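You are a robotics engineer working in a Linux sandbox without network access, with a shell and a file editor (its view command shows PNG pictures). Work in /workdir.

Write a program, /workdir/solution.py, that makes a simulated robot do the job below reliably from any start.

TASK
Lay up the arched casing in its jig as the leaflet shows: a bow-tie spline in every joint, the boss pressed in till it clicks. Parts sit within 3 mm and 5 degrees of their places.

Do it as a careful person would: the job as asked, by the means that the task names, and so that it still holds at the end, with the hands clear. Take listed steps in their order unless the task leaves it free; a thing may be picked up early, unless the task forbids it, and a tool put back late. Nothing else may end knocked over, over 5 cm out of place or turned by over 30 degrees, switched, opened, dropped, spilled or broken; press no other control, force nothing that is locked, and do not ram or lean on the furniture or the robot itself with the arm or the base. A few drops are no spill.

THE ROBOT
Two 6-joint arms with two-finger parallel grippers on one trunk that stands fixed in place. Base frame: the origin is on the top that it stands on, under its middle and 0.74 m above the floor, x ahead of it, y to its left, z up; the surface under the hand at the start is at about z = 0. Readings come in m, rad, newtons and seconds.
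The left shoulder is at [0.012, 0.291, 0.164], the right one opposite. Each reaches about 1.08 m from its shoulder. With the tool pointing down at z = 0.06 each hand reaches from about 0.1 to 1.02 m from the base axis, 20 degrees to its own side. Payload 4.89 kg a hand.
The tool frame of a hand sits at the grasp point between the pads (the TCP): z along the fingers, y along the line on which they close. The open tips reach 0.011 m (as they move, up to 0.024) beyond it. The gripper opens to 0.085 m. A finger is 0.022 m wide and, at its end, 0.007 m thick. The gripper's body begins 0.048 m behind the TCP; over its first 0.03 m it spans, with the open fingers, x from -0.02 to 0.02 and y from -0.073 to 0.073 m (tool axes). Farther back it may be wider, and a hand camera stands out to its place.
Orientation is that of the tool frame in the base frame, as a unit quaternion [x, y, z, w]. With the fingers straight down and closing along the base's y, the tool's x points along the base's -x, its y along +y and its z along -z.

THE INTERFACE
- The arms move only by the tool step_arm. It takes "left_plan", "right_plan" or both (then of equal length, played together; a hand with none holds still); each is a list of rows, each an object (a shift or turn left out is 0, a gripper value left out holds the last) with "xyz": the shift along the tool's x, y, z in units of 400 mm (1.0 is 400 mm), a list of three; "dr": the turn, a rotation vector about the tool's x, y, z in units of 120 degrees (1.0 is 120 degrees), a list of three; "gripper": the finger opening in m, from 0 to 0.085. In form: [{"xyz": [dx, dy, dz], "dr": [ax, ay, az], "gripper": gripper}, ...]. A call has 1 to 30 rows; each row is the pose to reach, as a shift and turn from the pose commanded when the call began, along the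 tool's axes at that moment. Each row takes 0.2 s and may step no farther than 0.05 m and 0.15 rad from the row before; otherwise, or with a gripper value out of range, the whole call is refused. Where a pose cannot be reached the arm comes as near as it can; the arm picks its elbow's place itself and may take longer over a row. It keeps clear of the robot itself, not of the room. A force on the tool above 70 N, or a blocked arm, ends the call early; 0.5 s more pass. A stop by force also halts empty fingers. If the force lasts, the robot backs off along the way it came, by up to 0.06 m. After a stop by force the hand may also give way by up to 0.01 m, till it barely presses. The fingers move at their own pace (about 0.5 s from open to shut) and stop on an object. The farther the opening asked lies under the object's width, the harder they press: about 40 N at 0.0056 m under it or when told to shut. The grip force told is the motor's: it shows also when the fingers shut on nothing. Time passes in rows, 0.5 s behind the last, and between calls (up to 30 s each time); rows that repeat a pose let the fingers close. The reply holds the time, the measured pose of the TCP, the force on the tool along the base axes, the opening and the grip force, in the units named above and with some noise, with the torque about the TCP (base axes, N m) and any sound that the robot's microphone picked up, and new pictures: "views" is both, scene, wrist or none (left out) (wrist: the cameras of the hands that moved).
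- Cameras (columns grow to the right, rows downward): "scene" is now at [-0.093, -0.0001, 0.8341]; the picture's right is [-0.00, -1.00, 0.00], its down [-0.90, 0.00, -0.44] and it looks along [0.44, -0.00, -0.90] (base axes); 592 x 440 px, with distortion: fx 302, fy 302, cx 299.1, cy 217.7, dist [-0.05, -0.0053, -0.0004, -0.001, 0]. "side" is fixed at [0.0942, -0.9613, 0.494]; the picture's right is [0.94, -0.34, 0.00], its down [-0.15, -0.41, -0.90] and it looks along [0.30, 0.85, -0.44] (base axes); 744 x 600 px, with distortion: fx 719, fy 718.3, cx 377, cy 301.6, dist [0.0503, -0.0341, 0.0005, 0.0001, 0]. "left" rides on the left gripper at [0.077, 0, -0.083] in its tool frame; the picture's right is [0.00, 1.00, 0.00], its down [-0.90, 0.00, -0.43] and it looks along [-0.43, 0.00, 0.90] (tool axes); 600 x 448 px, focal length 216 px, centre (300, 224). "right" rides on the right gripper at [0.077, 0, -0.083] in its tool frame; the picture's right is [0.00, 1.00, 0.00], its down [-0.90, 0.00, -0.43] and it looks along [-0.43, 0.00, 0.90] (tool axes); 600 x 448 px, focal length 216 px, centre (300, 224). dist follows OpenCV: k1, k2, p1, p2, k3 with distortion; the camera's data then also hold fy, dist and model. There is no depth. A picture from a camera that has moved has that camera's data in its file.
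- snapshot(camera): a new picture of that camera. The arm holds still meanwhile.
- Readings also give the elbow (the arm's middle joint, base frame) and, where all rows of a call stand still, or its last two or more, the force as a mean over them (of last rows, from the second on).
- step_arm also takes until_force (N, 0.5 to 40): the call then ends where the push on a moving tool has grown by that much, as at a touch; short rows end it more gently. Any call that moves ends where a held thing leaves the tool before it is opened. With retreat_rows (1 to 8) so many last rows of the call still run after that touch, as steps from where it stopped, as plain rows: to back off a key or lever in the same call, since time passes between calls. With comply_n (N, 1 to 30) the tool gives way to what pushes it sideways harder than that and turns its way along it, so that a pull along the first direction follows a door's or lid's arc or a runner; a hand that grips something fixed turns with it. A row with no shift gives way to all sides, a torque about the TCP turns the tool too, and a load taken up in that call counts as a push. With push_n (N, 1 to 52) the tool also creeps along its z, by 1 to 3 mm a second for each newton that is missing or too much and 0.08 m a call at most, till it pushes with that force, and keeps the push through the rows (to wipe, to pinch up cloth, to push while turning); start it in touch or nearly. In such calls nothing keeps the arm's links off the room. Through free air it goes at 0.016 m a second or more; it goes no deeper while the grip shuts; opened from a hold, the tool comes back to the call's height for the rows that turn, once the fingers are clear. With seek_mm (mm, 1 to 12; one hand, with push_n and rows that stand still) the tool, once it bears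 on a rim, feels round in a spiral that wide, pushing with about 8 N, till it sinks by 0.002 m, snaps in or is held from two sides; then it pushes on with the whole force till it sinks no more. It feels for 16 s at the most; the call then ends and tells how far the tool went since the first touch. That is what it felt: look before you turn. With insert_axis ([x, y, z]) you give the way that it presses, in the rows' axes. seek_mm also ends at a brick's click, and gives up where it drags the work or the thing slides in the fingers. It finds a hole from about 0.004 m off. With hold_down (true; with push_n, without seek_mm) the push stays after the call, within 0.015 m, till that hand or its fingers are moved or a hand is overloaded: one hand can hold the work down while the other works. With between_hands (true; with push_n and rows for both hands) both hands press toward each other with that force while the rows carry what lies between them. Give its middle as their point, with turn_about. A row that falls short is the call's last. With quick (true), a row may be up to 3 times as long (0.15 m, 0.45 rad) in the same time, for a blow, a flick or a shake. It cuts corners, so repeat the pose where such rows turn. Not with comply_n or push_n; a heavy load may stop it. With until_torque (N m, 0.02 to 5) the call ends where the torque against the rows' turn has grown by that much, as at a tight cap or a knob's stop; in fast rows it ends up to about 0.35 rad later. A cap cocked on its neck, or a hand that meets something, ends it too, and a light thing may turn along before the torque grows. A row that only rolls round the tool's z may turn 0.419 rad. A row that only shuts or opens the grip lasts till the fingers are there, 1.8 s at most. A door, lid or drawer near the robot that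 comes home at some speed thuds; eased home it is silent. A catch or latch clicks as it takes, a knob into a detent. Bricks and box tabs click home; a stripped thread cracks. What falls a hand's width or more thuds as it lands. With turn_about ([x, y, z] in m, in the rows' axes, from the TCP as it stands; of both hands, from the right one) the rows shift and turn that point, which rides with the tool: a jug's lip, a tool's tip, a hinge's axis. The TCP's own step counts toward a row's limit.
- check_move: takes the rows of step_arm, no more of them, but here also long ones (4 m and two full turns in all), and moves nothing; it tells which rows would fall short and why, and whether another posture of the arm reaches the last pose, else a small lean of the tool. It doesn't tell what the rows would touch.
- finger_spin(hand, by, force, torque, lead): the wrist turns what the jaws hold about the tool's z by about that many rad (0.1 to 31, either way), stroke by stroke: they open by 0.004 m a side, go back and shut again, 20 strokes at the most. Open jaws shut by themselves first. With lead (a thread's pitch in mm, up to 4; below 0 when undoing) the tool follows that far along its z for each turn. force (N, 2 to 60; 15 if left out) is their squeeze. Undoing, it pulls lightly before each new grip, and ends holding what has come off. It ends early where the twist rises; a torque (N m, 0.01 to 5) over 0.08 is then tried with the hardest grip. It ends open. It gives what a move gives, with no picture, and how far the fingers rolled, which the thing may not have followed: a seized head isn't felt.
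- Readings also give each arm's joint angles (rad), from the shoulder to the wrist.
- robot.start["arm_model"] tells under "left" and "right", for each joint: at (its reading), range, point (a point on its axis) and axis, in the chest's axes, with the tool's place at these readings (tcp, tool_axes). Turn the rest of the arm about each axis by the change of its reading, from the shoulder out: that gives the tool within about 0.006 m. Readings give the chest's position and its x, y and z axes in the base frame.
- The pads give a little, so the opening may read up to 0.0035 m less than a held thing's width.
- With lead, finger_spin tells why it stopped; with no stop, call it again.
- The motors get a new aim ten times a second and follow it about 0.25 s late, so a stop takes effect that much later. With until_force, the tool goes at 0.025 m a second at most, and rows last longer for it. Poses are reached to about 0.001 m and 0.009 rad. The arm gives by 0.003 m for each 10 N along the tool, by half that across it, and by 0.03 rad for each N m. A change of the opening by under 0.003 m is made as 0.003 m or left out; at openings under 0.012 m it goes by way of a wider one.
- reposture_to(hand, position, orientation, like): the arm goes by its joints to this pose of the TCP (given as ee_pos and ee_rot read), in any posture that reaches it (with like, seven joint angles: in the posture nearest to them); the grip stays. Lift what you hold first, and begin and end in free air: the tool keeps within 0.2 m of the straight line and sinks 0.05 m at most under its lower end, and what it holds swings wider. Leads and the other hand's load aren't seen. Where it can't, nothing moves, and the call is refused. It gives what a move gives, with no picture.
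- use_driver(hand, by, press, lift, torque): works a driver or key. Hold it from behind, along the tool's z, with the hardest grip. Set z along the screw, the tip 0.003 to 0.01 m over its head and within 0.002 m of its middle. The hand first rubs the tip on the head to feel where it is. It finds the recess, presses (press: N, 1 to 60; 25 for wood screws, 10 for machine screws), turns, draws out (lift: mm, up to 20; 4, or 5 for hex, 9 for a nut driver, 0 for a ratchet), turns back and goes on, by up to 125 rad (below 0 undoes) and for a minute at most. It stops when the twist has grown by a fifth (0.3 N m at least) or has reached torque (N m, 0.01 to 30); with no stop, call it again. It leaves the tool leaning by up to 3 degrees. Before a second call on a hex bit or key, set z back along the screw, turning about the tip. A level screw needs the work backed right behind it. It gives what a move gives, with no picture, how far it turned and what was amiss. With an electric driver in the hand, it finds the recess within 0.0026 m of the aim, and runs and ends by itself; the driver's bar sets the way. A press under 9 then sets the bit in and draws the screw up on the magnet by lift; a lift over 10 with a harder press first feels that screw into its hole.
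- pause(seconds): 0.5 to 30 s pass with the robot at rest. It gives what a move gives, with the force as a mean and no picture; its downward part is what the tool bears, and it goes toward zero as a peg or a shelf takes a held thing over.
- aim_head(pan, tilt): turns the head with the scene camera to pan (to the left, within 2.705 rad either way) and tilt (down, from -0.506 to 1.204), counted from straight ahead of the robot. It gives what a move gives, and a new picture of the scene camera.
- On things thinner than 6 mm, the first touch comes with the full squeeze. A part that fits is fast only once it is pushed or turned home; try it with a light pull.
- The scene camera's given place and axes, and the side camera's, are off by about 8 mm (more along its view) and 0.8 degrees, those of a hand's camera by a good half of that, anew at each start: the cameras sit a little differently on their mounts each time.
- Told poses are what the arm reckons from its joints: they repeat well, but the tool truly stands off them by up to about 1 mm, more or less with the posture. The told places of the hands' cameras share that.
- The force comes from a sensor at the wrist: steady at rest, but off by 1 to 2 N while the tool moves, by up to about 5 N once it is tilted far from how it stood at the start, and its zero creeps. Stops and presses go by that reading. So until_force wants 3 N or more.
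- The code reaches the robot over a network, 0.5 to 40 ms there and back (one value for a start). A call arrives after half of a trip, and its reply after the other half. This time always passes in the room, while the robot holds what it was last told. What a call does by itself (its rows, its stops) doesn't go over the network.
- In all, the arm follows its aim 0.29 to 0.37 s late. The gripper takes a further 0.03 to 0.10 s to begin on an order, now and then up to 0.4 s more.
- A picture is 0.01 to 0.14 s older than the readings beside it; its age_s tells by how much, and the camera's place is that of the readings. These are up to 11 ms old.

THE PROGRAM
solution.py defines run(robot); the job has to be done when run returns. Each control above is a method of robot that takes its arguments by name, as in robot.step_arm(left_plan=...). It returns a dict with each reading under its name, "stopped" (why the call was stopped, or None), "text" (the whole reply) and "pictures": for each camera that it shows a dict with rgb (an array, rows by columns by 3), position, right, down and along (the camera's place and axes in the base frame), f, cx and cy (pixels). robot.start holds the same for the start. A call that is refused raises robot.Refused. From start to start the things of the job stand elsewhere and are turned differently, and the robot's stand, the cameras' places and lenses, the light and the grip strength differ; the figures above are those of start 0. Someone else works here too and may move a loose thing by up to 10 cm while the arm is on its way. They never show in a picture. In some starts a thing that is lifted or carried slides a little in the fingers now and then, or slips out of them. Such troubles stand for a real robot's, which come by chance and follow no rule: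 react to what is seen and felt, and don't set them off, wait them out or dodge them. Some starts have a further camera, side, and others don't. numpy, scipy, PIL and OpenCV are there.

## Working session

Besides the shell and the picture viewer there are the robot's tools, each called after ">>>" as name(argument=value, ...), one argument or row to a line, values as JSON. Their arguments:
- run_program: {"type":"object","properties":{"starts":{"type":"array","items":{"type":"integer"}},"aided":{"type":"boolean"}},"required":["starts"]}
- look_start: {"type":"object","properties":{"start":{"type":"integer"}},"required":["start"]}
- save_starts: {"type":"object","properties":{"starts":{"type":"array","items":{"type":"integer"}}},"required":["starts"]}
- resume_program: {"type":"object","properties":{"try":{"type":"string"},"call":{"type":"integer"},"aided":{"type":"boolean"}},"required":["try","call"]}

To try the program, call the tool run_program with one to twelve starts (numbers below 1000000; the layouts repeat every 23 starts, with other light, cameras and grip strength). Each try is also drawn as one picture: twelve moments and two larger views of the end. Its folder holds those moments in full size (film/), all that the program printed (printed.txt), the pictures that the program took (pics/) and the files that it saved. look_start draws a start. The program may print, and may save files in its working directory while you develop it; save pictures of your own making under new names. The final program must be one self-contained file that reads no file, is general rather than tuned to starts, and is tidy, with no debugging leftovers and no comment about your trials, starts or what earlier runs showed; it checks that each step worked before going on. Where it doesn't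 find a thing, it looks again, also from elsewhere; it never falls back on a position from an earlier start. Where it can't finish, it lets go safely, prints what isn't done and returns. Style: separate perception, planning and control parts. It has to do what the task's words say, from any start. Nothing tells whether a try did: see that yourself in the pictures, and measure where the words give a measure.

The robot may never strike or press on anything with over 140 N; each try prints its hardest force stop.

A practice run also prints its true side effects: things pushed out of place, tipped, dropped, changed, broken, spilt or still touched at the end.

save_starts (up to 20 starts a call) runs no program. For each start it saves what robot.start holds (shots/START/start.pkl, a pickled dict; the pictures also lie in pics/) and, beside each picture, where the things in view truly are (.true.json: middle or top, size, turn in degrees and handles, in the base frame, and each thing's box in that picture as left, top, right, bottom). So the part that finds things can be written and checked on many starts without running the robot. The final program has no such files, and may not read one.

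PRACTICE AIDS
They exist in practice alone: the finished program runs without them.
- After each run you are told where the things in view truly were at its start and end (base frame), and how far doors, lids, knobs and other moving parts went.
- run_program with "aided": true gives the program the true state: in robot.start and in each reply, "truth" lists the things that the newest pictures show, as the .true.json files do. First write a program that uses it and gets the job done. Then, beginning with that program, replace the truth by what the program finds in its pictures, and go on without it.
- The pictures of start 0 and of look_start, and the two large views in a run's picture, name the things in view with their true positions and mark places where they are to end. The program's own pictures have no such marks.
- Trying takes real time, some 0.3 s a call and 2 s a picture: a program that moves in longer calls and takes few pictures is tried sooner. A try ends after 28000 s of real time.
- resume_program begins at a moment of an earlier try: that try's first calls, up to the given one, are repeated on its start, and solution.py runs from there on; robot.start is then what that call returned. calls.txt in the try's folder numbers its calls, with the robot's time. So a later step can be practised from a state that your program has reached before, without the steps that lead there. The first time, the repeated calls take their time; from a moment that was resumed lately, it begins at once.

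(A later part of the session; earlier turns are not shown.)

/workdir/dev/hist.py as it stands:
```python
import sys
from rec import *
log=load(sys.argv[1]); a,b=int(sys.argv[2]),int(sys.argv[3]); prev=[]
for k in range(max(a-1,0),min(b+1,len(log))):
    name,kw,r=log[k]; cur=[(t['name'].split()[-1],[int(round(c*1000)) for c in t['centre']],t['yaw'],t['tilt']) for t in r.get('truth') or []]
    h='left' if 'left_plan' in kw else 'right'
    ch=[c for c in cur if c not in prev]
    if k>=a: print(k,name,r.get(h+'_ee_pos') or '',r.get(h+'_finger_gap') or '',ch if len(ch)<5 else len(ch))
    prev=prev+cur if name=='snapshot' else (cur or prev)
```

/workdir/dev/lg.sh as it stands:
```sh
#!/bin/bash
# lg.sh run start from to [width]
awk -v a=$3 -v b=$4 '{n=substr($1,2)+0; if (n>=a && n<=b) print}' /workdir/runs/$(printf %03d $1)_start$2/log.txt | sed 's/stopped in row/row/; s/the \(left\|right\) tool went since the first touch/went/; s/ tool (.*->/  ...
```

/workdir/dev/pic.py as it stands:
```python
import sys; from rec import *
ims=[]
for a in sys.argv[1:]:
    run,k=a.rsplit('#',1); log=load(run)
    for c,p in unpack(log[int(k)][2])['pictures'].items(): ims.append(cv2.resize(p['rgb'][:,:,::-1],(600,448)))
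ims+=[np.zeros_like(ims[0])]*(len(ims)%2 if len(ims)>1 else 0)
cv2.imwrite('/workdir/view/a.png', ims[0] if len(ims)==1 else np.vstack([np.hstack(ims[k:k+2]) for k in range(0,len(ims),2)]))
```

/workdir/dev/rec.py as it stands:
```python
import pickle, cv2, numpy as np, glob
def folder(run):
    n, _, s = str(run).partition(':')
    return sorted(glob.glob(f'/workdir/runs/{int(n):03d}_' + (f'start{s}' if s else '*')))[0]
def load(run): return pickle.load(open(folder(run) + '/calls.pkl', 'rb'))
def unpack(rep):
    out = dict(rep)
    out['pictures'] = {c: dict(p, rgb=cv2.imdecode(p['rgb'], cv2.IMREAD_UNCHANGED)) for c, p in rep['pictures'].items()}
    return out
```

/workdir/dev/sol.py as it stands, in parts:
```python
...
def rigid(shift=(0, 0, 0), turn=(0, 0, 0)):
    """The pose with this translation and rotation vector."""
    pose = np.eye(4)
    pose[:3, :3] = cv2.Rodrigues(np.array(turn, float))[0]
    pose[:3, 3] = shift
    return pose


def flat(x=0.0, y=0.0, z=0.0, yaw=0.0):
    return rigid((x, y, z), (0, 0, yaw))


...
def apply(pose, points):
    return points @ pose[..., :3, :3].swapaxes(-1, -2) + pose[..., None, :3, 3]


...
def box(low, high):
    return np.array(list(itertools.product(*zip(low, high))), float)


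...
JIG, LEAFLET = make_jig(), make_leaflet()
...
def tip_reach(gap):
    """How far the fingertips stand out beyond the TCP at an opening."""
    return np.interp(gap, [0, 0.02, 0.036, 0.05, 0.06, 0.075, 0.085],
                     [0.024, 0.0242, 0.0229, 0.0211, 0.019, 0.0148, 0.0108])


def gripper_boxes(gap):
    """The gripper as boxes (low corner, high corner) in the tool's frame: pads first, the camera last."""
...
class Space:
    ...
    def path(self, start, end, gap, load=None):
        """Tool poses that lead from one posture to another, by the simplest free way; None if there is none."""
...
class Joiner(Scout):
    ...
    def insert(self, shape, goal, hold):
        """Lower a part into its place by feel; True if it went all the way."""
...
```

```bash
cd /workdir; cat src/50_plan.py
```

```text
# ======================================================================================================
# Planning: free space, paths, viewpoints, and ways to pick a part up and put it down
# ======================================================================================================

PARKED = np.array([-2.85, 0.36, 0.32, 0.0, np.pi / 2, 0.0])
ROBOT_MARGIN = 0.04
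STANDOFF = 0.06
RELEASE = 0.003
FASTEST = 0.049
LONGEST_DRAG = 0.13
TILTS = np.array([0, 10, -10, 20, -20, 30, -30, 38, -38, 45, -45, 52, -52, 60, -60]) * DEG
OWN_PAIRS = np.array([(a, b) for a in range(4, 12) for b in range(3)] + [(8, 3), (9, 3)]).T
MAST_LINK, MAST_RADIUS = np.array([[-0.08, 0, 0.1], [-0.13, 0, 0.85]]), 0.04


def segment_distance(a, b):
    """Least distances between line segments, given as arrays that end in (2 ends, 3 coordinates)."""
    u, v, w = a[..., 1, :] - a[..., 0, :], b[..., 1, :] - b[..., 0, :], a[..., 0, :] - b[..., 0, :]
    uu, uv, vv, uw, vw = ((p * q).sum(-1) for p, q in ((u, u), (u, v), (v, v), (u, w), (v, w)))
    s = np.clip((uv * vw - vv * uw) / np.maximum(uu * vv - uv ** 2, 1e-12), 0, 1)
    t = np.clip((uv * s + vw) / np.maximum(vv, 1e-12), 0, 1)
    s = np.clip((uv * t - uw) / np.maximum(uu, 1e-12), 0, 1)
    return norm(w + s[..., None] * u - t[..., None] * v, axis=-1)


def surface_points(low, high, spacing):
    """Points spread over the faces of a box."""
    axes = [np.linspace(a, b, int(abs(b - a) / spacing) + 2) for a, b in zip(low, high)]
    points = np.stack(np.meshgrid(*axes), -1).reshape(-1, 3)
    return points[(np.isclose(points, low) | np.isclose(points, high)).any(1)]


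@functools.lru_cache(maxsize=None)
def gripper_points(gap, spacing):
    points = []
    for k, corners in enumerate(gripper_boxes(gap)):
        margin = 0 if k < 4 else 0.003
        points.append(surface_points(corners.min(0) - margin, corners.max(0) + margin, spacing * (1 + min(k // 2, 2))))
    return np.vstack(points)


class HeightMap:
    """How high things stand over each cell of the table and its surroundings."""
    CORNER, EXTENT = np.array([-0.6, -1.1]), np.array([1.7, 2.2])

    def __init__(self, cell, heights=None):
        self.cell = cell
        self.heights = np.zeros((self.EXTENT / cell).astype(int)[::-1], np.float32) if heights is None else heights

    def add(self, corners, margin=0.0):
        outline = (corners[:, None, :2] + arc(margin, 0, 2 * np.pi, 8)).reshape(-1, 2)
        cells = (outline - self.CORNER) / self.cell
        left, top = np.maximum(cells.min(0).astype(int) - 1, 0)
        right, bottom = np.maximum(cells.max(0).astype(int) + 2, 0)
        region = self.heights[top:bottom, left:right]
        if region.size:
            patch = np.zeros_like(region)
            fill(patch, cells - (left, top), float(corners[:, 2].max() + margin))
            np.maximum(region, patch, out=region)

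    def widened(self, margin, least):
        factor = round(0.005 / self.cell)
        heights = cv2.dilate(self.heights, np.ones((factor, factor), np.uint8))[::factor, ::factor]
        disc = cv2.getStructuringElement(cv2.MORPH_ELLIPSE, (2 * round(margin / 0.005) + 1,) * 2)
        return HeightMap(0.005, np.maximum(cv2.dilate(heights, disc) + 0.7 * margin, least))

    def clears(self, points):
        """For each batch of points, whether all of them are above the map."""
        cells = np.nan_to_num((points[..., :2] - self.CORNER) / self.cell + 0.5).astype(int)
        cells = np.clip(cells, 0, np.array(self.heights.shape[::-1]) - 1)
        return (points[..., 2] > self.heights[cells[..., 1], cells[..., 0]] + 0.001).all(-1)


def sampled(hand, stops):
    """Postures through the stops, two to a row of the controller; None if some are out of reach."""
    postures = [stops[0][None]]
    for a, b in zip(stops, stops[1:]):
        arm = Arm(hand, np.linspace(a, b, 13))
        if not arm.reachable[1:].all():
            return None
        steps = inv(arm.tools[:-1]) @ arm.tools[1:]
        turns = np.arccos(np.clip((np.trace(steps, axis1=1, axis2=2) - 2) / 2, -1, 1))
        rows = np.ceil(12 * max(norm(steps[:, :3, 3], axis=1).max() / 0.045, turns.max() / 0.135,
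                                np.abs(np.diff(arm.joints, axis=0)).max() / 0.2, 1e-3))
        postures.append(np.linspace(a, b, 2 * int(rows) + 1)[1:])
    return np.vstack(postures)


class Space:
    """Where one arm may go while the other is parked.

    target: a part that the fingers may come close to; away: a part to leave out because it is carried.
    """

    def __init__(self, world, hand, target=None, away=None):
        self.hand = hand
        self.other = Arm(HANDS[hand == "right"], PARKED)
        self.tight = HeightMap(0.001)
        self.tight.heights += 0.12
        fill(self.tight.heights, (widened_table(world.table) - HeightMap.CORNER) / 0.001, 0.0)
        self.tight.add(box((world.table[:, 0].max() + 0.05, -1.1, 0), (1.1, 1.1, 0.6)))
        for thing in world.things(away):
            margin = 0.003 if thing in world.loose and thing is not target else 0.001 * (thing is world.jig)
            for corners in thing.blocks:
                self.tight.add(corners, margin)
        for corners in world.strays:
            self.tight.add(corners)
        for corners in MAST_FOOT + [block(arm_foot(h)[:2] + arc(0.076, 0, 2 * np.pi, 16), 0, 0.06) for h in HANDS]:
            self.tight.add(corners, 0.005)
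        depth, height = LEAFLET.corners[1, 1:]
        for share in np.linspace(0, 0.95, 20):
            step = box((LEAFLET.low[0], share * depth, 0), (*LEAFLET.high[:2], (share + 0.05) * height))
            self.tight.add(apply(world.leaflet.pose, step), 0.008)
        self.wide, self.for_links = self.tight.widened(0.02, 0.036), self.tight.widened(0.065, 0.05)

    def robot_room(self, arm):
        """By how much each posture keeps more than the controller's margin from the robot itself."""
        a, b = OWN_PAIRS
        own = segment_distance(arm.links[:, a], arm.links[:, b]) - Arm.RADII[a] - Arm.RADII[b]
        fixed, radii = np.vstack([self.other.links[0, :4], MAST_LINK[None]]), np.r_[Arm.RADII[:4], MAST_RADIUS]
        foreign = segment_distance(arm.links[:, 2:, None], fixed) - Arm.RADII[2:, None] - radii
        return np.minimum(own.min(1), foreign.min((1, 2))) - ROBOT_MARGIN

    def room(self, postures, gap, roomy=False, load=None):
        """The room to the robot itself at each posture; -1 if out of reach or too near something else."""
        arm = Arm(self.hand, postures, gap)
        room = np.where(arm.reachable, self.robot_room(arm), -1)
        links = arm.links[:, 2:7, :1] + np.linspace(0.25, 1, 6)[:, None] * np.diff(arm.links[:, 2:7], axis=2)
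        room[~self.for_links.clears(links.reshape(len(room), -1, 3) - 0.035 * UP)] = -1
        points = gripper_points(round(gap, 4), 0.012 if roomy else 0.004)
        points = points if load is None else np.vstack([points, load])
        left = np.flatnonzero(room > -0.02)
        room[left[~(self.wide if roomy else self.tight).clears(apply(arm.tools[left], points))]] = -1
        return room

    def room_along(self, tools, gap):
        """The least room on the straight ways out from some tool poses."""
        room, ways = np.ones(len(tools)), way_out(tools)
        for share in (0, 1, 0.15, 0.35, 0.65):
            left = np.flatnonzero(room > -0.02)
            if len(left):
                postures = posture_for(self.hand, moved(tools[left], share * STANDOFF * ways[left]))
                room[left] = np.minimum(room[left], self.room(postures, gap))
        return room

    def path(self, start, end, gap, load=None):
        """Tool poses that lead from one posture to another, by the simplest free way; None if there is none."""
        ends = Arm(self.hand, [start, end], gap)
        allowed = min(0.0, self.robot_room(ends).min() - 0.003)
        for stops in self._detours(start, end):
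            postures = sampled(self.hand, [start, *stops, end])
            if postures is None:
                continue
            tools = Arm(self.hand, postures).tools
            near = (norm(apply(tools, np.eye(3)[:1] * 0.1)[:, None, 0] - apply(ends.tools, np.eye(3)[:1] * 0.1)[:, 0],
                         axis=2) < 0.07).any(1)
            if near.all() or (self.room(postures[~near], gap, True, load) > 0.004).all():
                if (self.room(postures[near][1:], gap, False, load) > allowed).all():
                    return list(tools[2::2])
        return None

    @staticmethod
    def _detours(start, end):
        def lifted(posture, height, reach=None):
            return np.r_[posture[0], reach or posture[1], max(posture[2], height), posture[3:]]

        yield []
        for height in (0.11, 0.15, 0.22, 0.3, 0.4):
            yield [lifted(start, height), lifted(end, height)]
            for reach in (0.36, 0.5):
                yield [lifted(start, height, reach), lifted(end, height, reach)]
                yield [lifted(start, height), lifted(start, height, reach), lifted(end, height, reach), lifted(end, height)]
        random = np.random.default_rng(0)
        for spread in np.linspace(0.3, 1.2, 120):
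            scale = spread * np.array([0.3, 0.1, 0.1, 0.4, 0.4, 0.3])
            yield [posture + scale * (random.normal(size=6) + [0, 0, 1.2, 0, 0, 0]) for posture in (start, end)]


def widened_table(table):
    return table + 0.08 * unit(table - table.mean(0))


def aimed(target, yaw, tilt, distance):
    """The tool pose whose camera sees a point from a distance, above the fingers in its picture."""
    tool = flat(yaw=yaw) @ rigid(turn=(0, np.pi + tilt, 0))
    sight = tool[:3, :3] @ [-np.sin(0.2), 0, np.cos(0.2)]
    return moved(tool, target - distance * sight - tool[:3, :3] @ CAMERA_IN_TOOL[:3, 3])


def viewpoints(space, targets, distances, tilts):
    """The free postures, and their tool poses, from which the hand's camera sees one of the targets."""
    tools = np.array([aimed(target, yaw, tilt, distance) for target in targets for distance in distances
                      for tilt in tilts for yaw in np.arange(12) * np.pi / 6])
    postures = posture_for(space.hand, tools)
    free = space.room(postures, WIDEST, True) > 0.01
    return postures[free], tools[free]


def calibration_postures(space, jig):
    """Postures that show the jig from two distances, with the hand turned as many ways as it can be."""
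    chosen = []
    targets = apply(jig.pose, np.array([[x, 0.06, JIG_TOP] for x in (-0.08, 0, 0.08)]))
    for k, roll in enumerate((-2.6, -1.3, 0.0, 1.3, 2.6)):
        postures, tools = viewpoints(space, targets, [(0.19, 0.29)[k % 2]], [0, -0.3])
        if len(postures):
            off_centre = norm(apply(tools, CAMERA_IN_TOOL[None, :3, 3])[:, 0, :2] - jig.middle[:2], axis=1)
            chosen.append(postures[np.argmin(np.abs(postures[:, 5] - roll) + 5 * off_centre)])
    return chosen


def search_views(space, world):
    """Postures for the next look for missing parts, best first, each with its worth and the spots it shows."""
    weights = world.doubt / world.doubt.sum()
    random = np.random.default_rng(len(world.loose))
    targets = world.spots[random.choice(len(weights), 14, p=weights)]
    samples = world.spots[random.choice(len(weights), 250, p=weights)]
    postures, tools = viewpoints(space, targets, [0.3], [0, 0.5, -0.5])

    def shown(posture, tool, spots):
        camera = tool @ CAMERA_IN_TOOL
        local = apply(inv(camera), spots)
        rays = np.stack([spots, np.broadcast_to(camera[:3, 3], spots.shape)], 1)
        links = np.vstack([Arm(space.hand, posture).links[0, :3], space.other.links[0, :3]])
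        framed = (np.abs(local[:, 0]) < 1.15 * local[:, 2]) & (np.abs(local[:, 1] + 0.35 * local[:, 2]) < 0.45 * local[:, 2])
        return framed & in_good_sight(camera[:3, 3], spots) & (segment_distance(rays[:, None], links) > 0.1).all(1)

    worth = np.array([shown(posture, tool, samples).mean() for posture, tool in zip(postures, tools)])
    return [(worth[k], postures[k], shown(postures[k], tools[k], world.spots)) for k in np.argsort(-worth)[:5]]


def way_out(tools):
    """The direction in which the tool leaves a part: between straight up and back along itself."""
    return unit(UP - tools[..., :3, 2])


def squeeze_cost(room):
    return 400 * np.maximum(0.0, 0.008 - room)


def holds(part, upright, floor, most_lean):
    """The ways to take a part so that the fingertips clear the ground now, and a floor once it stands as upright.

    Yields each grip with the tool's poses in the part's frame and their leans from the vertical.
    """
    ground = part.corners[:, 2].min() + 0.003 + part.raised * part.shape.sunk
    for grip in part.shape.grips:
        closing = np.array([np.cos(grip.angle), np.sin(grip.angle), 0])
        if abs(part.pose[2, :3] @ closing) > 0.27:
            continue
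        down = unit(closing * (part.pose[2, :3] @ closing) - part.pose[2, :3])
        tools, leans = [], []
        for y, tilt in itertools.product((closing, -closing), TILTS):
            z = np.cos(tilt) * down + np.sin(tilt) * np.cross(y, down)
            x = np.cross(y, z)
            sink = [-pose[2, :3] @ z for pose in (part.pose, upright)]
            if min(sink) < np.cos(most_lean):
                continue
            depth = min((pose[2] @ np.r_[grip.centre, 1] - PAD_HALF_WIDTH * abs(pose[2, :3] @ x) - level) / rate
                        for pose, level, rate in zip((part.pose, upright), (ground, floor), sink))
            if depth > -0.0045:
                tools.append(np.vstack([np.c_[x, y, z, grip.centre + (min(depth, 0.01) - tip_reach(grip.width)) * z],
                                        [0, 0, 0, 1]]))
                leans.append(np.arccos(min(*sink, 1)))
        if tools:
            yield grip, np.array(tools), np.array(leans)


def presses(space, point, leans):
    """The tool poses, with their costs and cheapest first, that put the shut fingertips on a point from above."""
    yaws, leans = np.array(list(itertools.product(np.arange(12) * np.pi / 6, leans))).T
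    tools = np.array([flat(*point, yaw) @ rigid(turn=(0, np.pi + lean, 0))
                      @ flat(PAD_HALF_WIDTH * np.sign(lean), 0, -tip_reach(0)) for yaw, lean in zip(yaws, leans)])
    room = space.room_along(moved(tools, 0.003 * UP), 0)
    costs = 6 * np.abs(leans) + squeeze_cost(room)
    return [(costs[k], tools[k]) for k in np.argsort(costs) if room[k] > 0]


def free_spots(world, part):
    """Bare places on the table with room round them for a part and the fingers, with their costs, handiest first."""
    spots = world.spots[world.bare]
    room = np.min([footprint_distance(thing, spots) for thing in world.things(part) + [world.leaflet]]
                  + [norm(spots - corners.mean(0) * [1, 1, 0], axis=1) - 0.03 for corners in world.strays]
                  + [norm(spots, axis=1) - 0.14]
                  + [[cv2.pointPolygonTest(world.table, tuple(spot[:2]), True) for spot in spots]], 0) - part.shape.radius
    reach = np.min([norm(spots - arm_foot(hand), axis=1) for hand in HANDS], 0)
    way = norm(spots - part.middle * [1, 1, 0], axis=1)
    cost = 8 * way + 60 * np.maximum(0, 0.05 - room) + 20 * np.maximum(0, 0.33 - reach)
    cost[(room < 0.015) | (reach < 0.19) | (way < 0.03)] = np.inf
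    return spots[np.argsort(cost)[:np.isfinite(cost).sum()]], np.sort(cost)[:np.isfinite(cost).sum()]


def spread_out(spots, costs, spacing, most):
    """The first few spots, with their costs, that keep a spacing from each other."""
    chosen = []
    while len(spots) and len(chosen) < most:
        chosen.append((spots[0], costs[0]))
        apart = norm(spots - spots[0], axis=1) > spacing
        spots, costs = spots[apart], costs[apart]
    return chosen


# A way to move a part: the tool's pose in the part's frame, where the part goes, and the fingers' openings
# on it and before that. The kind is "seat" (into its slot), "shift" (to a free spot) or "drag" (fingers shut).
Carry = namedtuple("Carry", "cost kind hand hold goal width opening")


class Moves:
    """The ways in which one hand can move one part, each list cheapest first."""

    def __init__(self, world, hand, part):
        self.world, self.hand, self.part = world, hand, part
        self.beside, self.without = Space(world, hand, target=part), Space(world, hand, away=part)

    def to_slot(self, slot):
        if not self.part.upright:
            return []
        place = self.world.place_of(slot)
        goal = moved(place, slot.shape.proud * UP)
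        picks = self._picks("seat", goal, place[2, 3] + slot.shape.sunk + 0.0025, 40 * DEG)
        return self._ending_at(picks[:16], [(goal @ flat(yaw=turn), 0) for turn in slot.shape.turns])

    def to_table(self, picks=None):
        picks = picks or self._picks("shift", np.eye(4), 0.003, 62 * DEG)[:8]
        heading = np.arctan2(self.part.pose[1, 0], self.part.pose[0, 0])
        return self._ending_at(picks, [(flat(*spot, heading + turn), cost + 0.3 * abs(turn))
                                       for spot, cost in spread_out(*free_spots(self.world, self.part), 0.05, 14)
                                       for turn in np.arange(-5, 7) * np.pi / 6] if picks else [])

    def by_dragging(self):
        part = self.part
        if part.raised or not part.upright:
            return []
        spots, costs = free_spots(self.world, part)
        shifts = spots - part.middle * [1, 1, 0]
        shares = np.linspace(0.1, 1, 10)[:, None]
        swept = part.corners + 0.002 * UP + shares[..., None] * shifts[:, None, None]
        free = (norm(shifts, axis=1) < LONGEST_DRAG) & self.without.tight.clears(swept).all(1)
        found = []
        for cost, tool in presses(self.beside, part.crown, np.arange(-4, 5) * 0.2)[:12]:
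            for shift, spot_cost in spread_out(shifts[free], costs[free], 0.03, 6):
                tools = moved(np.tile(tool, (11, 1, 1)), np.vstack([[0], shares]) * shift - 0.001 * UP)
                if min(self.without.room(posture_for(self.hand, tools), 0).min(),
                       self.without.room_along(tools[-1:], 0)[0]) > 0:
                    found.append(Carry(cost + spot_cost + 2, "drag", self.hand, inv(part.pose) @ moved(tool, 0.003 * UP),
                                       moved(part.pose, shift), 0, 0))
        return sorted(found, key=lambda carry: carry.cost)

    def has_room(self, carry):
        """Whether the fingers can come in round the part, and then shut on it, without touching anything else."""
        return self._pick_room((self.part.pose @ carry.hold)[None], carry.width, carry.opening)[0] > -0.002

    def _pick_room(self, tools, width, opening):
        room = self.beside.room_along(tools, opening)
        if (room > -0.002).any():
            room = np.minimum(room, self.without.room(posture_for(self.hand, tools), width))
        return room

    def _picks(self, kind, upright, floor, most_lean):
        """The holds that the arm can reach, as carries without a goal yet."""
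        found = []
        for grip, tools, leans in holds(self.part, upright, floor, most_lean):
            for spare, penalty in ((0.013, 0), (0.006, 1)):
                opening = min(grip.width + spare, WIDEST)
                room = self._pick_room(self.part.pose @ tools, grip.width, opening)
                costs = grip.cost + penalty + 6 * leans + squeeze_cost(room)
                found += [Carry(costs[k], kind, self.hand, tools[k], None, grip.width, opening)
                          for k in np.flatnonzero(room > 0)]
                tools, leans = tools[room <= 0], leans[room <= 0]
        return sorted(found, key=lambda carry: carry.cost)

    def _ending_at(self, picks, goals):
        """The carries that take these holds to these goals, which come with their costs."""
        found = []
        for carry in picks if goals else []:
            tools = np.array([goal for goal, _ in goals]) @ carry.hold
            room = self.without.room_along(tools, carry.width + RELEASE)
            stretch = np.maximum(0, norm(tools[:, :3, 3] - arm_foot(self.hand), axis=1) - 0.7)
            costs = carry.cost + squeeze_cost(room) + 10 * stretch
            found += [carry._replace(cost=costs[k] + goals[k][1], goal=goals[k][0]) for k in np.flatnonzero(room > 0)]
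        return sorted(found, key=lambda carry: carry.cost)


def alike(a, b):
    return norm(a[:3, 3] - b[:3, 3]) < 0.006 and norm(turn_between(a, b)) < 4 * DEG


def settled_hold(before, planned):
    """The hold after the fingers have shut: they centre and square the part, but do not move it along the pads."""
    slip = inv(planned) @ before
    return planned @ rigid(slip[:3, 3] * [1, 0, 1], turn_between(np.eye(4), slip) * [0, 1, 0])
```

```bash
cd /workdir/dev; ./lg.sh 11 19 90 165 220; python hist.py 11:19 90 165 | head -40
```

```text
#92 insert True [-0.1 -0.1 -0.2]mm [-0.3 0. -0.1]deg
#95 inspect left impost [-0.2 -0.5 -0.3]mm [ 0.1 0.1 -0.2]deg True
#95 == lower right segment t=172.3
#95 SEAT segment (145.1,63.2,-0.0 yaw102.1 tilt0.0) right w0.0525 cost 0.0 lean 0 -> (309.6,-174.3,18.0 yaw-159.7 tilt0.0)
#99 look right 11 known, lacking [] strays 0
#101 step_arm {'until_force': 8} ['row 2 (right hand): TOUCH'] [0.1443, 0.0631, 0.031] [-1.9, -0.8, -0.6] 0.0656
#103 look right 11 known, lacking [] strays 0
#103 SETBACK the fingers met something
#103 SEAT segment (145.6,63.1,-0.0 yaw102.2 tilt0.0) right w0.0525 cost 1.0 lean 0 -> (309.6,-174.3,18.0 yaw-159.7 tilt0.0)
#106 look right 11 known, lacking [] strays 1
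#108 step_arm {'until_force': 8} ['row 2 (right hand): TOUCH'] [0.1438, 0.077, 0.0311] [-0.2, -0.2, 0.1] 0.066
#110 look right 11 known, lacking [] strays 0
#110 SETBACK the fingers met something
#110 SEAT segment (145.8,63.3,-0.0 yaw102.1 tilt0.0) right w0.0525 cost 1.0 lean 10 -> (309.6,-174.3,18.0 yaw-159.7 tilt0.0)
#113 look right 11 known, lacking [] strays 0
#115 step_arm {'until_force': 8} ['row 2 (right hand): TOUCH'] [0.1458, 0.0598, 0.0331] [-2.3, -0.7, -0.3] 0.066
#117 look right 11 known, lacking [] strays 0
#117 SETBACK the fingers met something
#117 SEAT segment (145.5,63.1,-0.1 yaw102.3 tilt0.0) right w0.0525 cost 1.0 lean 10 -> (309.6,-174.3,18.0 yaw-159.7 tilt0.0)
#120 look right 11 known, lacking [] strays 0
#122 step_arm {'until_force': 8} ['row 2 (right hand): TOUCH'] [0.1452, 0.0673, 0.0325] [-2.1, -1.1, -0.2] 0.066
#124 look right 11 known, lacking [] strays 0
#124 SETBACK the fingers met something
#124 SEAT segment (281.7,357.2,0.0 yaw67.8 tilt0.0) right w0.0525 cost 1.0 lean 0 -> (309.6,-174.3,18.0 yaw-159.7 tilt0.0)
#127 look right 11 known, lacking [] strays 0
#134 hold [-0.3 0.4 -0.5]mm [0.1 0.1 0.2]deg
#134 goal [0. 0.6 0.3]mm [-0.1 0.1 0. ]deg
#138 step_arm {'until_force': 10} ['row 4 (right hand): TOUCH'] [0.3224, -0.1688, 0.0475] [0.6, 0.2, -0.8] 0.0524
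#138 insert True [-0.4 -0.3 -0.5]mm [-0.1 0. 0.2]deg
#141 inspect lower right segment [-0.6 -0.2 -0.4]mm [ 0. -0. 0.1]deg True
#141 == upper right segment t=230.7
#141 SEAT segment (145.6,63.4,-0.0 yaw102.3 tilt0.0) right w0.0525 cost 0.0 lean 0 -> (390.6,-105.0,18.0 yaw-119.2 tilt0.0)
#144 look right 10 known, lacking [] strays 0
#146 step_arm {'until_force': 8} ['row 2 (right hand): TOUCH'] [0.1472, 0.0628, 0.0353] [0.2, -0.5, 0.9] 0.0656
#148 look right 10 known, lacking [] strays 0
#148 SETBACK the fingers met something
#148 SEAT segment (145.6,62.9,-0.0 yaw102.1 tilt0.0) right w0.0525 cost 0.0 lean 0 -> (390.6,-105.0,18.0 yaw-119.2 tilt0.0)
#152 look right 10 known, lacking [] strays 1
#152 SETBACK there is no room for the fingers
#152 SEAT segment (145.6,63.2,-0.0 yaw102.2 tilt0.0) right w0.0525 cost 1.0 lean 0 -> (390.6,-105.0,18.0 yaw-119.2 tilt0.0)
#156 look right 10 known, lacking [] strays 1
#164 hold [-0.5 -0.4 -0.1]mm [ 0.1 1.3 -0.4]deg
#164 goal [-1.2 0. 0.2]mm [ 0. -0.1 0.2]deg
90 step_arm [0.2328, 0.1313, 0.0578] 0.048 [('block', [233, 123, 37], -90.0, 0)]
91 step_arm [0.2317, 0.1313, 0.0575] 0.048 [('block', [232, 123, 37], -90.0, 0)]
92 step_arm [0.2319, 0.1316, 0.0491] 0.048 [('block', [232, 124, 29], -90.0, 0)]
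93 step_arm [0.2319, 0.1318, 0.0482] 0.0612 []
94 step_arm [0.2321, 0.1418, 0.1076] 0.0612 []
95 snapshot   []
96 step_arm [0.1566, 0.0733, 0.0918] 0.066 []
97 step_arm [0.1453, 0.0631, 0.0891] 0.066 []
98 check_move   []
99 snapshot   []
100 step_arm [0.1454, 0.063, 0.0642] 0.066 []
101 step_arm [0.1443, 0.0631, 0.031] 0.0656 []
102 step_arm [0.1462, 0.0631, 0.0914] 0.066 []
103 snapshot   []
104 step_arm [0.1441, 0.077, 0.0897] 0.066 []
105 check_move   []
106 snapshot   []
107 step_arm [0.1444, 0.0757, 0.0639] 0.066 []
108 step_arm [0.1438, 0.077, 0.0311] 0.066 []
109 step_arm [0.1437, 0.0762, 0.0914] 0.066 []
110 snapshot   []
111 step_arm [0.1478, 0.0549, 0.0909] 0.066 []
112 check_move   []
113 snapshot   []
114 step_arm [0.1474, 0.0566, 0.0652] 0.066 []
115 step_arm [0.1458, 0.0598, 0.0331] 0.066 []
116 step_arm [0.1478, 0.0546, 0.0933] 0.066 []
117 snapshot   []
118 step_arm [0.1439, 0.0713, 0.0903] 0.066 []
119 check_move   []
120 snapshot   []
121 step_arm [0.1446, 0.0692, 0.0659] 0.066 []
122 step_arm [0.1452, 0.0673, 0.0325] 0.066 []
123 step_arm [0.1442, 0.0721, 0.0929] 0.066 []
124 snapshot   []
125 step_arm [0.2763, 0.3445, 0.0892] 0.066 []
126 check_move   []
127 snapshot   []
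128 step_arm [0.2774, 0.3446, 0.0636] 0.066 []
129 step_arm [0.2773, 0.3447, 0.0291] 0.066 []
```

```bash
cd /workdir/dev; python pic.py '11:19#99' '11:19#103' '11:19#152' '11:19#156'; cat calls.py | head -30; python - <<'E'
import pickle,glob
from rec import *
E
cat rec.py | head -40
```

```text
import sys; sys.path.insert(0,'/workdir/dev')
from rec import *
log = load(sys.argv[1]); a, b = int(sys.argv[2]), int(sys.argv[3])
for k in range(a, min(b+1, len(log))):
    n, kw, r = log[k]
    h = 'left' if 'left_plan' in kw else 'right'
    extra = [l for l in r['text'].split('\n') if l and not l.startswith(('left_', 'right_', 'chest', 'head', 'clock', 'right joints', 'left joints', 'stops so far'))]
    plan = kw.get(h + '_plan', [])
    print(k, n, {a: b for a, b in kw.items() if 'plan' not in a and a != 'insert_axis'}, len(plan), plan and np.round(np.array(plan[-1]['xyz']) * 400, 1), plan and plan[-1].get('gripper'), 't', r.get('clock'), r.get(h + '_ee_pos'), 'F', r.get(h + '_ft_force'), 'gap', r.get(h + '_finger_gap'), r.get(h + '_gripper_force'), [e[:int(sys.argv[4]) if len(sys.argv) > 4 else 90] for e in extra])
import pickle, cv2, numpy as np, glob
def folder(run):
    n, _, s = str(run).partition(':')
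    return sorted(glob.glob(f'/workdir/runs/{int(n):03d}_' + (f'start{s}' if s else '*')))[0]
def load(run): return pickle.load(open(folder(run) + '/calls.pkl', 'rb'))
def unpack(rep):
    out = dict(rep)
    out['pictures'] = {c: dict(p, rgb=cv2.imdecode(p['rgb'], cv2.IMREAD_UNCHANGED)) for c, p in rep['pictures'].items()}
    return out
```

View /workdir/view/a.png

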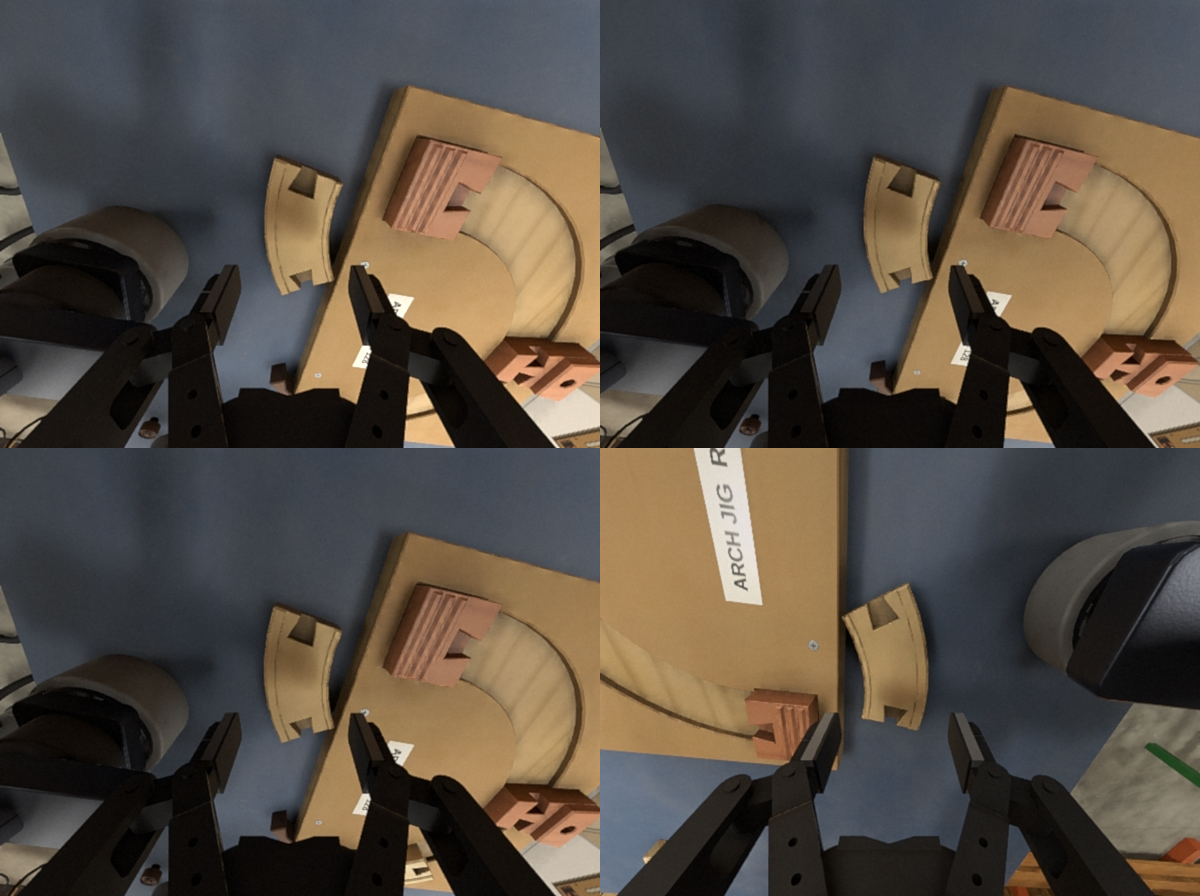

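```bash
cd /workdir/dev; python - <<'E'
import sys; sys.path.insert(0,'.')
from rec import *
import sol as S, numpy as np
np.set_printoptions(precision=4,suppress=True,linewidth=200)
log=load('11:19')
print(log[101][2]['text'][:1500])
for t in log[99][2]['truth']: print({k:v for k,v in t.items() if k!='box'})
for k in (101,108,115,122,146,158):
    r=log[k][2]; T=S.rigid(r['right_ee_pos'],S.Rotation.from_quat(r['right_ee_rot']).as_rotvec()); g=r['right_finger_gap']
    print(k,r['right_ee_pos'],g,r['right_ft_force'],r['right_wrist_torque'])
    for i,b in enumerate(S.gripper_boxes(g)[:6]):
        c=S.apply(T,S.box(*b)); print('   ',i,c.min(0),c.max(0))
E
grep -n calibrate ../runs/011_start19/log.txt
```

```text
clock: 183.1
left_ee_pos: [-0.2461, 0.6512, 0.3219]
left_ee_rot: [0.99, -0.143, 0.001, 0.001]
left_ft_force: [-0.2, 0.2, -0.8]
left_wrist_torque: [-0.01, -0.02, 0.0]
left_finger_gap: 0.0852
left_gripper_force: 0.0
left_joint angles: [-2.85, -0.316, 0.0, 1.897, 1.58, 1.573, 0.003]
left_elbow: [0.1881, 0.389, 0.5679]
right_ee_pos: [0.1443, 0.0631, 0.031]
right_ee_rot: [0.627, 0.779, 0.0, -0.001]
right_ft_force: [-1.9, -0.8, -0.6]
right_wrist_torque: [0.07, 0.11, -0.01]
right_finger_gap: 0.0656
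right_gripper_force: 0.0
right_joint angles: [1.119, 0.283, 0.0, 2.157, 2.44, 1.567, 2.477]
right_elbow: [0.1052, -0.3109, 0.572]
right joints allow a turn about the tool's z of: [0.524, -5.411]
chest position: [0.0, 0.0001, 0.164]
chest axes: [[1.0, 0.0, 0.0], [0.0, 1.0, 0.0], [0.0, 0.0, 1.0]]
head pan, tilt: [0.0, 1.11]
stopped in row 2 (right hand): the force on the tool changed by as much as was asked; the commanded pose now lies on the row's line, as far along as the tool got
{'name': 'tapered keystone', 'centre': [0.422, -0.029, 0.033], 'size': [0.065, 0.079, 0.03], 'yaw': -90.0, 'tilt': 0, 'foot_top_z': [0.018, 0.048]}
{'name': 'reeded impost block', 'centre': [0.232, 0.124, 0.029], 'size': [0.06, 0.048, 0.022], 'yaw': -90.0, 'tilt': 0, 'foot_top_z': [0.018, 0.04]}
{'name': 'reeded impost block', 'centre': [0.233, -0.184, 0.029], 'size': [0.06, 0.048, 0.022], 'yaw': -90.0, 'tilt': 0, 'foot_top_z': [0.018, 0.04]}
{'name': 'curved casing segment', 'centre': [0.149, 0.064, 0.011], 'size': [0.124, 0.06, 0.022], 'yaw': 102.0, 'tilt': 0, 'foot_top_z': [0.0, 0.022]}
{'name': 'curved casing segment', 'centre': [0.286, 0.355, 0.011], 'size': [0.124, 0.06, 0.022], 'yaw': 68.0, 'tilt': 0, 'foot_top_z': [0.0, 0.022]}
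{'name': 'curved casing segment', 'centre': [0.556, 0.308, 0.011], 'size': [0.124, 0.06, 0.022], 'yaw': -122.0, 'tilt': 0, 'foot_top_z': [0.0, 0.022]}
{'name': 'curved casing segment', 'centre': [0.419, 0.438, 0.011], 'size': [0.124, 0.06, 0.022], 'yaw': -80.0, 'tilt': 0, 'foot_top_z': [0.0, 0.022]}
{'name': 'bow-tie spline', 'centre': [0.204, -0.431, 0.012], 'size': [0.02, 0.036, 0.024], 'yaw': 13.0, 'tilt': 0, 'foot_top_z': [0.0, 0.024]}
{'name': 'bow-tie spline', 'centre': [0.197, -0.281, 0.012], 'size': [0.02, 0.036, 0.024], 'yaw': 13.0, 'tilt': 0, 'foot_top_z': [0.0, 0.024]}
{'name': 'bow-tie spline', 'centre': [0.464, -0.426, 0.012], 'size': [0.02, 0.036, 0.024], 'yaw': 148.0, 'tilt': 0, 'foot_top_z': [0.0, 0.024]}
{'name': 'bow-tie spline', 'centre': [0.338, -0.544, 0.012], 'size': [0.02, 0.036, 0.024], 'yaw': -79.0, 'tilt': 0, 'foot_top_z': [0.0, 0.024]}
{'name': 'bow-tie spline', 'centre': [0.172, -0.152, 0.012], 'size': [0.02, 0.036, 0.024], 'yaw': -152.0, 'tilt': 0, 'foot_top_z': [0.0, 0.024]}
{'name': 'bow-tie spline', 'centre': [0.309, -0.454, 0.012], 'size': [0.02, 0.036, 0.024], 'yaw': -2.0, 'tilt': 0, 'foot_top_z': [0.0, 0.024]}
{'name': 'round walnut boss', 'centre': [-0.003, -0.316, 0.01], 'size': [0.027, 0.027, 0.02], 'yaw': -175.0, 'tilt': 0, 'foot_top_z': [0.0, 0.02]}
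101 [0.1443, 0.0631, 0.031] 0.0656 [-1.9, -0.8, -0.6] [0.07, 0.11, -0.01]
    0 [0.174  0.0593 0.0135] [0.1856 0.0824 0.0515]
    1 [0.103  0.0438 0.0136] [0.1146 0.0669 0.0516]
    2 [0.1754 0.0573 0.0415] [0.1969 0.0871 0.0685]
    3 [0.0918 0.039  0.0416] [0.1132 0.0688 0.0687]
    4 [0.1742 0.0514 0.0575] [0.2119 0.096  0.121 ]
    5 [0.0769 0.0301 0.0576] [0.1146 0.0747 0.1211]
108 [0.1438, 0.077, 0.0311] 0.066 [-0.2, -0.2, 0.1] [0.03, 0.11, 0.0]
    0 [0.1752 0.07   0.0137] [0.1848 0.0928 0.0518]
    1 [0.1028 0.0612 0.0138] [0.1124 0.084  0.0518]
    2 [0.1769 0.0679 0.0417] [0.1961 0.0967 0.0688]
    3 [0.0915 0.0574 0.0417] [0.1107 0.0863 0.0688]
    4 [0.1762 0.062  0.0577] [0.2107 0.1045 0.1211]
    5 [0.0769 0.0498 0.0577] [0.1114 0.0924 0.1212]
115 [0.1458, 0.0598, 0.0331] 0.066 [-2.3, -0.7, -0.3] [0.11, 0.1, 0.05]
    0 [0.175  0.0528 0.0142] [0.1879 0.082  0.0555]
    1 [0.1038 0.037  0.014 ] [0.1167 0.0662 0.0553]
    2 [0.1775 0.048  0.0413] [0.1998 0.082  0.0727]
    3 [0.0935 0.0293 0.0411] [0.1159 0.0633 0.0725]
    4 [0.1767 0.0332 0.056 ] [0.2167 0.0881 0.1253]
    5 [0.0791 0.0115 0.0558] [0.119  0.0664 0.125 ]
122 [0.1452, 0.0673, 0.0325] 0.066 [-2.1, -1.1, -0.2] [0.11, 0.03, -0.05]
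    0 [0.1744 0.0604 0.0137] [0.1873 0.0896 0.055 ]
    1 [0.103  0.0456 0.0133] [0.1158 0.0747 0.0546]
    2 [0.1752 0.0633 0.0408] [0.1974 0.0972 0.0723]
    3 [0.091  0.0457 0.0403] [0.1132 0.0797 0.0718]
    4 [0.1718 0.0602 0.0555] [0.2116 0.1149 0.1249]
    5 [0.0739 0.0399 0.0549] [0.1137 0.0945 0.1243]
146 [0.1472, 0.0628, 0.0353] 0.0656 [0.2, -0.5, 0.9] [0.01, 0.05, -0.02]
    0 [0.1059 0.0437 0.0177] [0.1175 0.0668 0.0558]
    1 [0.1769 0.0588 0.0179] [0.1885 0.0819 0.056 ]
    2 [0.0946 0.0389 0.0457] [0.1159 0.0687 0.0728]
    3 [0.1783 0.0567 0.0459] [0.1997 0.0865 0.0731]
    4 [0.0795 0.03   0.0616] [0.1172 0.0745 0.1252]
    5 [0.177  0.0507 0.0619] [0.2146 0.0953 0.1255]
158 [0.1435, 0.0761, 0.029] 0.0656 [-0.6, -0.9, 0.5] [0.11, 0.0, -0.01]
    0 [0.1027 0.0604 0.0116] [0.1123 0.083  0.0496]
    1 [0.1747 0.0692 0.0116] [0.1843 0.0918 0.0496]
    2 [0.0914 0.0565 0.0396] [0.1106 0.0853 0.0666]
    3 [0.1764 0.0669 0.0396] [0.1956 0.0957 0.0666]
    4 [0.0768 0.0489 0.0556] [0.1113 0.0912 0.119 ]
    5 [0.1757 0.061  0.0556] [0.2102 0.1033 0.119 ]
1:#17 calibrate n5 [-2.  -2.6 -8.3]mm [ 0.3 -0.1  0.3]deg jig (255.9,-29.6,0.0 yaw-90.1 tilt0.0) support 0.81
2:#31 calibrate n5 [ 2.9 -6.  -7.6]mm [-0.   0.1 -0.1]deg jig (256.2,-29.9,0.0 yaw-89.9 tilt0.0) support 0.80
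3:#31 calibrate n1 [ 6.1  6.3 -2.5]mm [-0.5  0.6  0.6]deg jig (256.2,-29.9,0.0 yaw-89.9 tilt0.0) support 0.86
```

```bash
cd /workdir/dev; cat > t_wedge.py <<'E'
import sys,re,glob; sys.path.insert(0,'.')
from rec import *
import sol as S, numpy as np
np.set_printoptions(precision=1,suppress=True,linewidth=200)
for f in sorted(glob.glob('/workdir/runs/0*_start*')):
    try: log=pickle.load(open(f+'/calls.pkl','rb')); txt=open(f+'/log.txt').read()
    except Exception: continue
    m=re.findall(r'jig \(([-\d.]+),([-\d.]+),0.0 yaw([-\d.]+)',txt)
    if not m: continue
    x,y,yaw=map(float,m[-1]); J=S.flat(x/1000,y/1000,0,np.radians(yaw))
    for k,(n,kw,r) in enumerate(log):
        if n!='step_arm' or kw.get('until_force')!=8: continue
        h='left' if 'left_plan' in kw else 'right'
        if r[h+'_gripper_force']>5: continue
        T=S.rigid(r[h+'_ee_pos'],S.Rotation.from_quat(r[h+'_ee_rot']).as_rotvec()); g=r[h+'_finger_gap']; tip=S.tip_reach(g)
        best=None
        for side in (1,-1):
            for hh in np.arange(0,0.03,0.001):
                for t in np.arange(0.005,0.03,0.0005):
                    p=S.apply(np.linalg.inv(J)@T,np.array([[xx,side*(g/2+t),tip-hh] for xx in (-0.011,0.011)]))
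                    if ((p>S.JIG.low)&(p<S.JIG.high)).all(1).any():
                        pen=0.007+0.57*hh-t
                        if best is None or pen>best[0]: best=(pen,hh,t)
                        break
        if best and best[0]>-0.002 or r['stopped']: print(f[-11:],k,'TOUCH' if r['stopped'] else 'free ',best and np.array(best)*1000,g,r[h+'_ft_force'])
E
timeout 550 python t_wedge.py
```

```text
010_start11 127 free  [ 1.7 10.  11. ] 0.0656 [-2.3, 0.0, 1.9]
011_start14 96 TOUCH None 0.072 [0.2, 0.6, 2.6]
011_start17 94 TOUCH None 0.066 [-0.3, 0.0, 1.6]
011_start19 101 TOUCH [ 0.7 10.  12. ] 0.0656 [-1.9, -0.8, -0.6]
011_start19 108 TOUCH [ 0.2 10.  12.5] 0.066 [-0.2, -0.2, 0.1]
011_start19 115 TOUCH [ 1.6  9.  10.5] 0.066 [-2.3, -0.7, -0.3]
011_start19 122 TOUCH [-0.1  6.  10.5] 0.066 [-2.1, -1.1, -0.2]
011_start19 146 TOUCH [1.4 6.  9. ] 0.0656 [0.2, -0.5, 0.9]
011_start19 158 free  [ 0.8 12.  13. ] 0.0656 [-0.6, -0.9, 0.5]
011_start19 307 free  [-0.4  9.  12.5] 0.0488 [-0.3, -0.8, 1.1]
/011_start5 199 free  [ 1.2 10.  11.5] 0.0488 [0.5, -0.9, 0.2]
```

```bash
cd /workdir/dev; cat replay.py; cat t_plan.py; cat t_ref.py; cat edit.py; ./lg.sh 11 14 195 210 200; ./lg.sh 11 19 332 345 200
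```

```text
"""Replay a recorded run through the code that made it (or the current one), collecting perception inputs."""
import sys, copy, types, glob, pickle
sys.path.insert(0, '/workdir/dev')
from rec import *
class End(BaseException): pass
class Fake:
    class Refused(Exception): pass
    def __init__(s, log, upto=None): s.log, s.k, s.start, s.upto = log, 0, unpack(log[0][2]), upto or len(log) - 1
    def __getattr__(s, name):
        def call(**kw):
            s.k += 1
            if s.k > s.upto or s.log[s.k][0] != name: print('replay ends at', s.k); raise End
            return unpack(s.log[s.k][2])
        return call
def module(run, current=False, dev=False):
    d = folder(run)
    src = open('/workdir/dev/sol.py' if current else d + '/solution.py').read()
    src = src.split('# ---------------------------------------------------------------- development')[0]
    if dev: src += open('/workdir/src/90_dev.py').read()
    m = types.ModuleType('sol'); sys.modules['sol'] = m
    exec(compile(src, '/workdir/dev/sol.py' if current else d + '/solution.py', 'exec'), m.__dict__)
    if dev: m._ECHO[0] = True
    return m
def play(m, run, upto=None):
    f = Fake(load(run), upto); m.FAKE = f
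    try: m.run(f)
    except End: pass
if __name__ == '__main__':
    play(module(sys.argv[1], 'cur' in sys.argv, True), sys.argv[1], int(sys.argv[2]) if sys.argv[2:] and sys.argv[2].isdigit() else None)
from t_parts import *
import sys
def world_of(s):
    jig,L,l=J[s]; jy=(jig-(l-L))[1,3]; jx=(jig-(l-L))[0,3]
    tb=np.float32([[-.095,jy-.6],[.77,jy-.6],[.77,jy+.6],[-.095,jy+.6]])
    W=World(tb,Thing(JIG,flat(0.256 if jx>.24 else jx,jy,0,-90*DEG)),Thing(LEAFLET,L))
    for t in truth.things(s):
        sh=NAME.get(t['name'][:3])
        if sh: W.loose.append(Thing(sh,flat(*t['centre'][:2],0,t['yaw']*DEG)@flat(0,-sh.centre[1])))
    W.bare=np.min([footprint_distance(t,W.spots) for t in W.things()],0)>0.005
    return W
def lean(T): return int(np.degrees(np.arccos(min(1,-T[2,2]))).round())
class D:
    def tool(s,h): return Arm(h,cur[h]).tools[0]
if __name__=='__main__':
  for s in map(int,sys.argv[1:]):
    W=world_of(s); t0=time.time(); out=[]; cur={h:PARKED for h in HANDS}; job=Joiner(D()); job.world=W
    def no(p): raise Setback('x')
    job.look_at=no
    def paths(p,c):
        sp=Space(W,c.hand); a=p.pose@c.hold; b=c.goal@c.hold; A,B=(posture_for(c.hand,moved(T,STANDOFF*way_out(T))) for T in (a,b))
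        p1=sp.path(cur[c.hand],A,c.opening); p2=c.kind=='drag' or Space(W,c.hand,away=p).path(A,B,c.width,apply(inv(c.hold),p.shape.corners))
        for h in HANDS: cur[h]=PARKED
        cur[c.hand]=B; job.hand=c.hand
        return ('' if p1 else '!P1')+('' if p2 else '!P2')+(f'^{max(lean(t) for t in p2)}' if p2 and p2 is not True and max(lean(t) for t in p2)>60 else '')
    for slot in W.slots:
        for k in range(4):
            try: p,c=job.choose(slot)
            except Setback:
                p=[p for p in W.loose if p.shape is slot.shape][0]; out.append(f"<<NO {slot.name} {p.middle[:2].round(2)}>>"); break
            t=paths(p,c)
            if c.kind=='seat':
                if c.cost>2.5 or t: out.append(f"{slot.shape.name[:3]}{c.hand[0]}{lean(c.goal@c.hold)}:{c.cost:.0f}"+t)
                break
            out.append(f"[{c.kind} {slot.shape.name[:3]} {p.middle[:2].round(2)}>{c.goal[:2,3].round(2)} {c.hand[0]}{lean(c.goal@c.hold)}:{c.cost:.0f}{t}]"); p.pose=c.goal
        else: out.append(f'<<LOOP {slot.name}>>')
        W.loose.remove(p); p.pose=W.place_of(slot); slot.part=p
    print(s,round(time.time()-t0),' '.join(out),flush=True)
from ds import *
from rec import load
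def gaps(hand,tool,gap):
    a=Arm(hand,posture_for(hand,tool),gap); o=Arm(HANDS[hand=='right'],PARKED); out=[]
    fixed=list(zip(Arm.LINKS[:4],o.links[0,:4],Arm.RADII[:4]))+[('mast',MAST_LINK,MAST_RADIUS)]
    for i in range(2,12):
        for n,l,r in fixed: out.append((float(segment_distance(a.links[0,i],l)-Arm.RADII[i]-r),Arm.LINKS[i],'other '+n))
    for i,j in OWN_PAIRS.T: out.append((float(segment_distance(a.links[0,i],a.links[0,j])-Arm.RADII[i]-Arm.RADII[j]),Arm.LINKS[i],Arm.LINKS[j]))
    return [(round(d*1000),x,y) for d,x,y in sorted(out)[:4]], a.joints[0]
if __name__=='__main__':
  log=load('10:5')
  for k in (160,164,168,172,176):
    r=log[k-2][2]; cur=rigid(r['right_ee_pos'],Rotation.from_quat(r['right_ee_rot']).as_rotvec())
    for row in log[k][1]['right_plan']:
        t=cur@rigid(np.array(row['xyz'])*.4,np.array(row['dr'])*120*DEG); print(k,t[:3,3]*1000,*gaps('right',t,r['right_finger_gap']))
def sub(path, *pairs):
    path = path if path.startswith('/') else '/workdir/src/' + path
    s = open(path).read()
    for a, b in pairs:
        assert s.count(a) == 1, (path, a, s.count(a))
        s = s.replace(a, b)
    open(path, 'w').write(s)
#196 inspect lower left segment [-0.7 0.3 -0.2]mm [-0. 0.3 0. ]deg True
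#196 == upper left segment t=385.7
#196 SEAT segment (216.4,415.5,0.1 yaw-179.8 tilt0.0) left w0.0525 cost 2.1 lean 20 -> (390.2,145.3,18.0 yaw-60.8 tilt0.0)
#200 look left 8 known, lacking [] strays 1
#200 SETBACK there is no room for the fingers
#200 SEAT segment (216.5,416.0,0.1 yaw180.0 tilt0.0) left w0.0525 cost 3.1 lean 20 -> (390.2,145.3,18.0 yaw-60.8 tilt0.0)
#203 look left 8 known, lacking [] strays 1
#203 SETBACK there is no room for the fingers
#203 SEAT segment (216.3,416.2,0.0 yaw-179.9 tilt0.0) left w0.0525 cost 7.5 lean 30 -> (390.2,145.3,18.0 yaw-60.8 tilt0.0)
#206 look left 8 known, lacking [] strays 1
#206 SETBACK there is no room for the fingers
#206 SEAT segment (216.7,416.4,-0.0 yaw-179.9 tilt0.0) right w0.0525 cost 3.0 lean 10 -> (390.2,145.3,18.0 yaw-60.8 tilt0.0)
#333 look right 1 known, lacking ['spline'] strays 0
#333 inspect top left spline [ 0.7 0.3 -0.1]mm [ 0. -0. 0.6]deg True
#333 == boss t=529.2
#333 SEAT boss (-2.3,-315.1,-0.0 yaw0.0 tilt0.0) right w0.027 cost 3.1 lean 30 -> (444.7,-29.7,43.0 yaw-59.9 tilt0.0)
#337 look right 1 known, lacking [] strays 0
#337 SETBACK there is no room for the fingers
#337 SEAT boss (-2.9,-315.0,-0.0 yaw14.8 tilt0.0) right w0.027 cost 3.1 lean 30 -> (444.7,-29.7,43.0 yaw-29.9 tilt0.0)
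#340 look right 1 known, lacking [] strays 0
```

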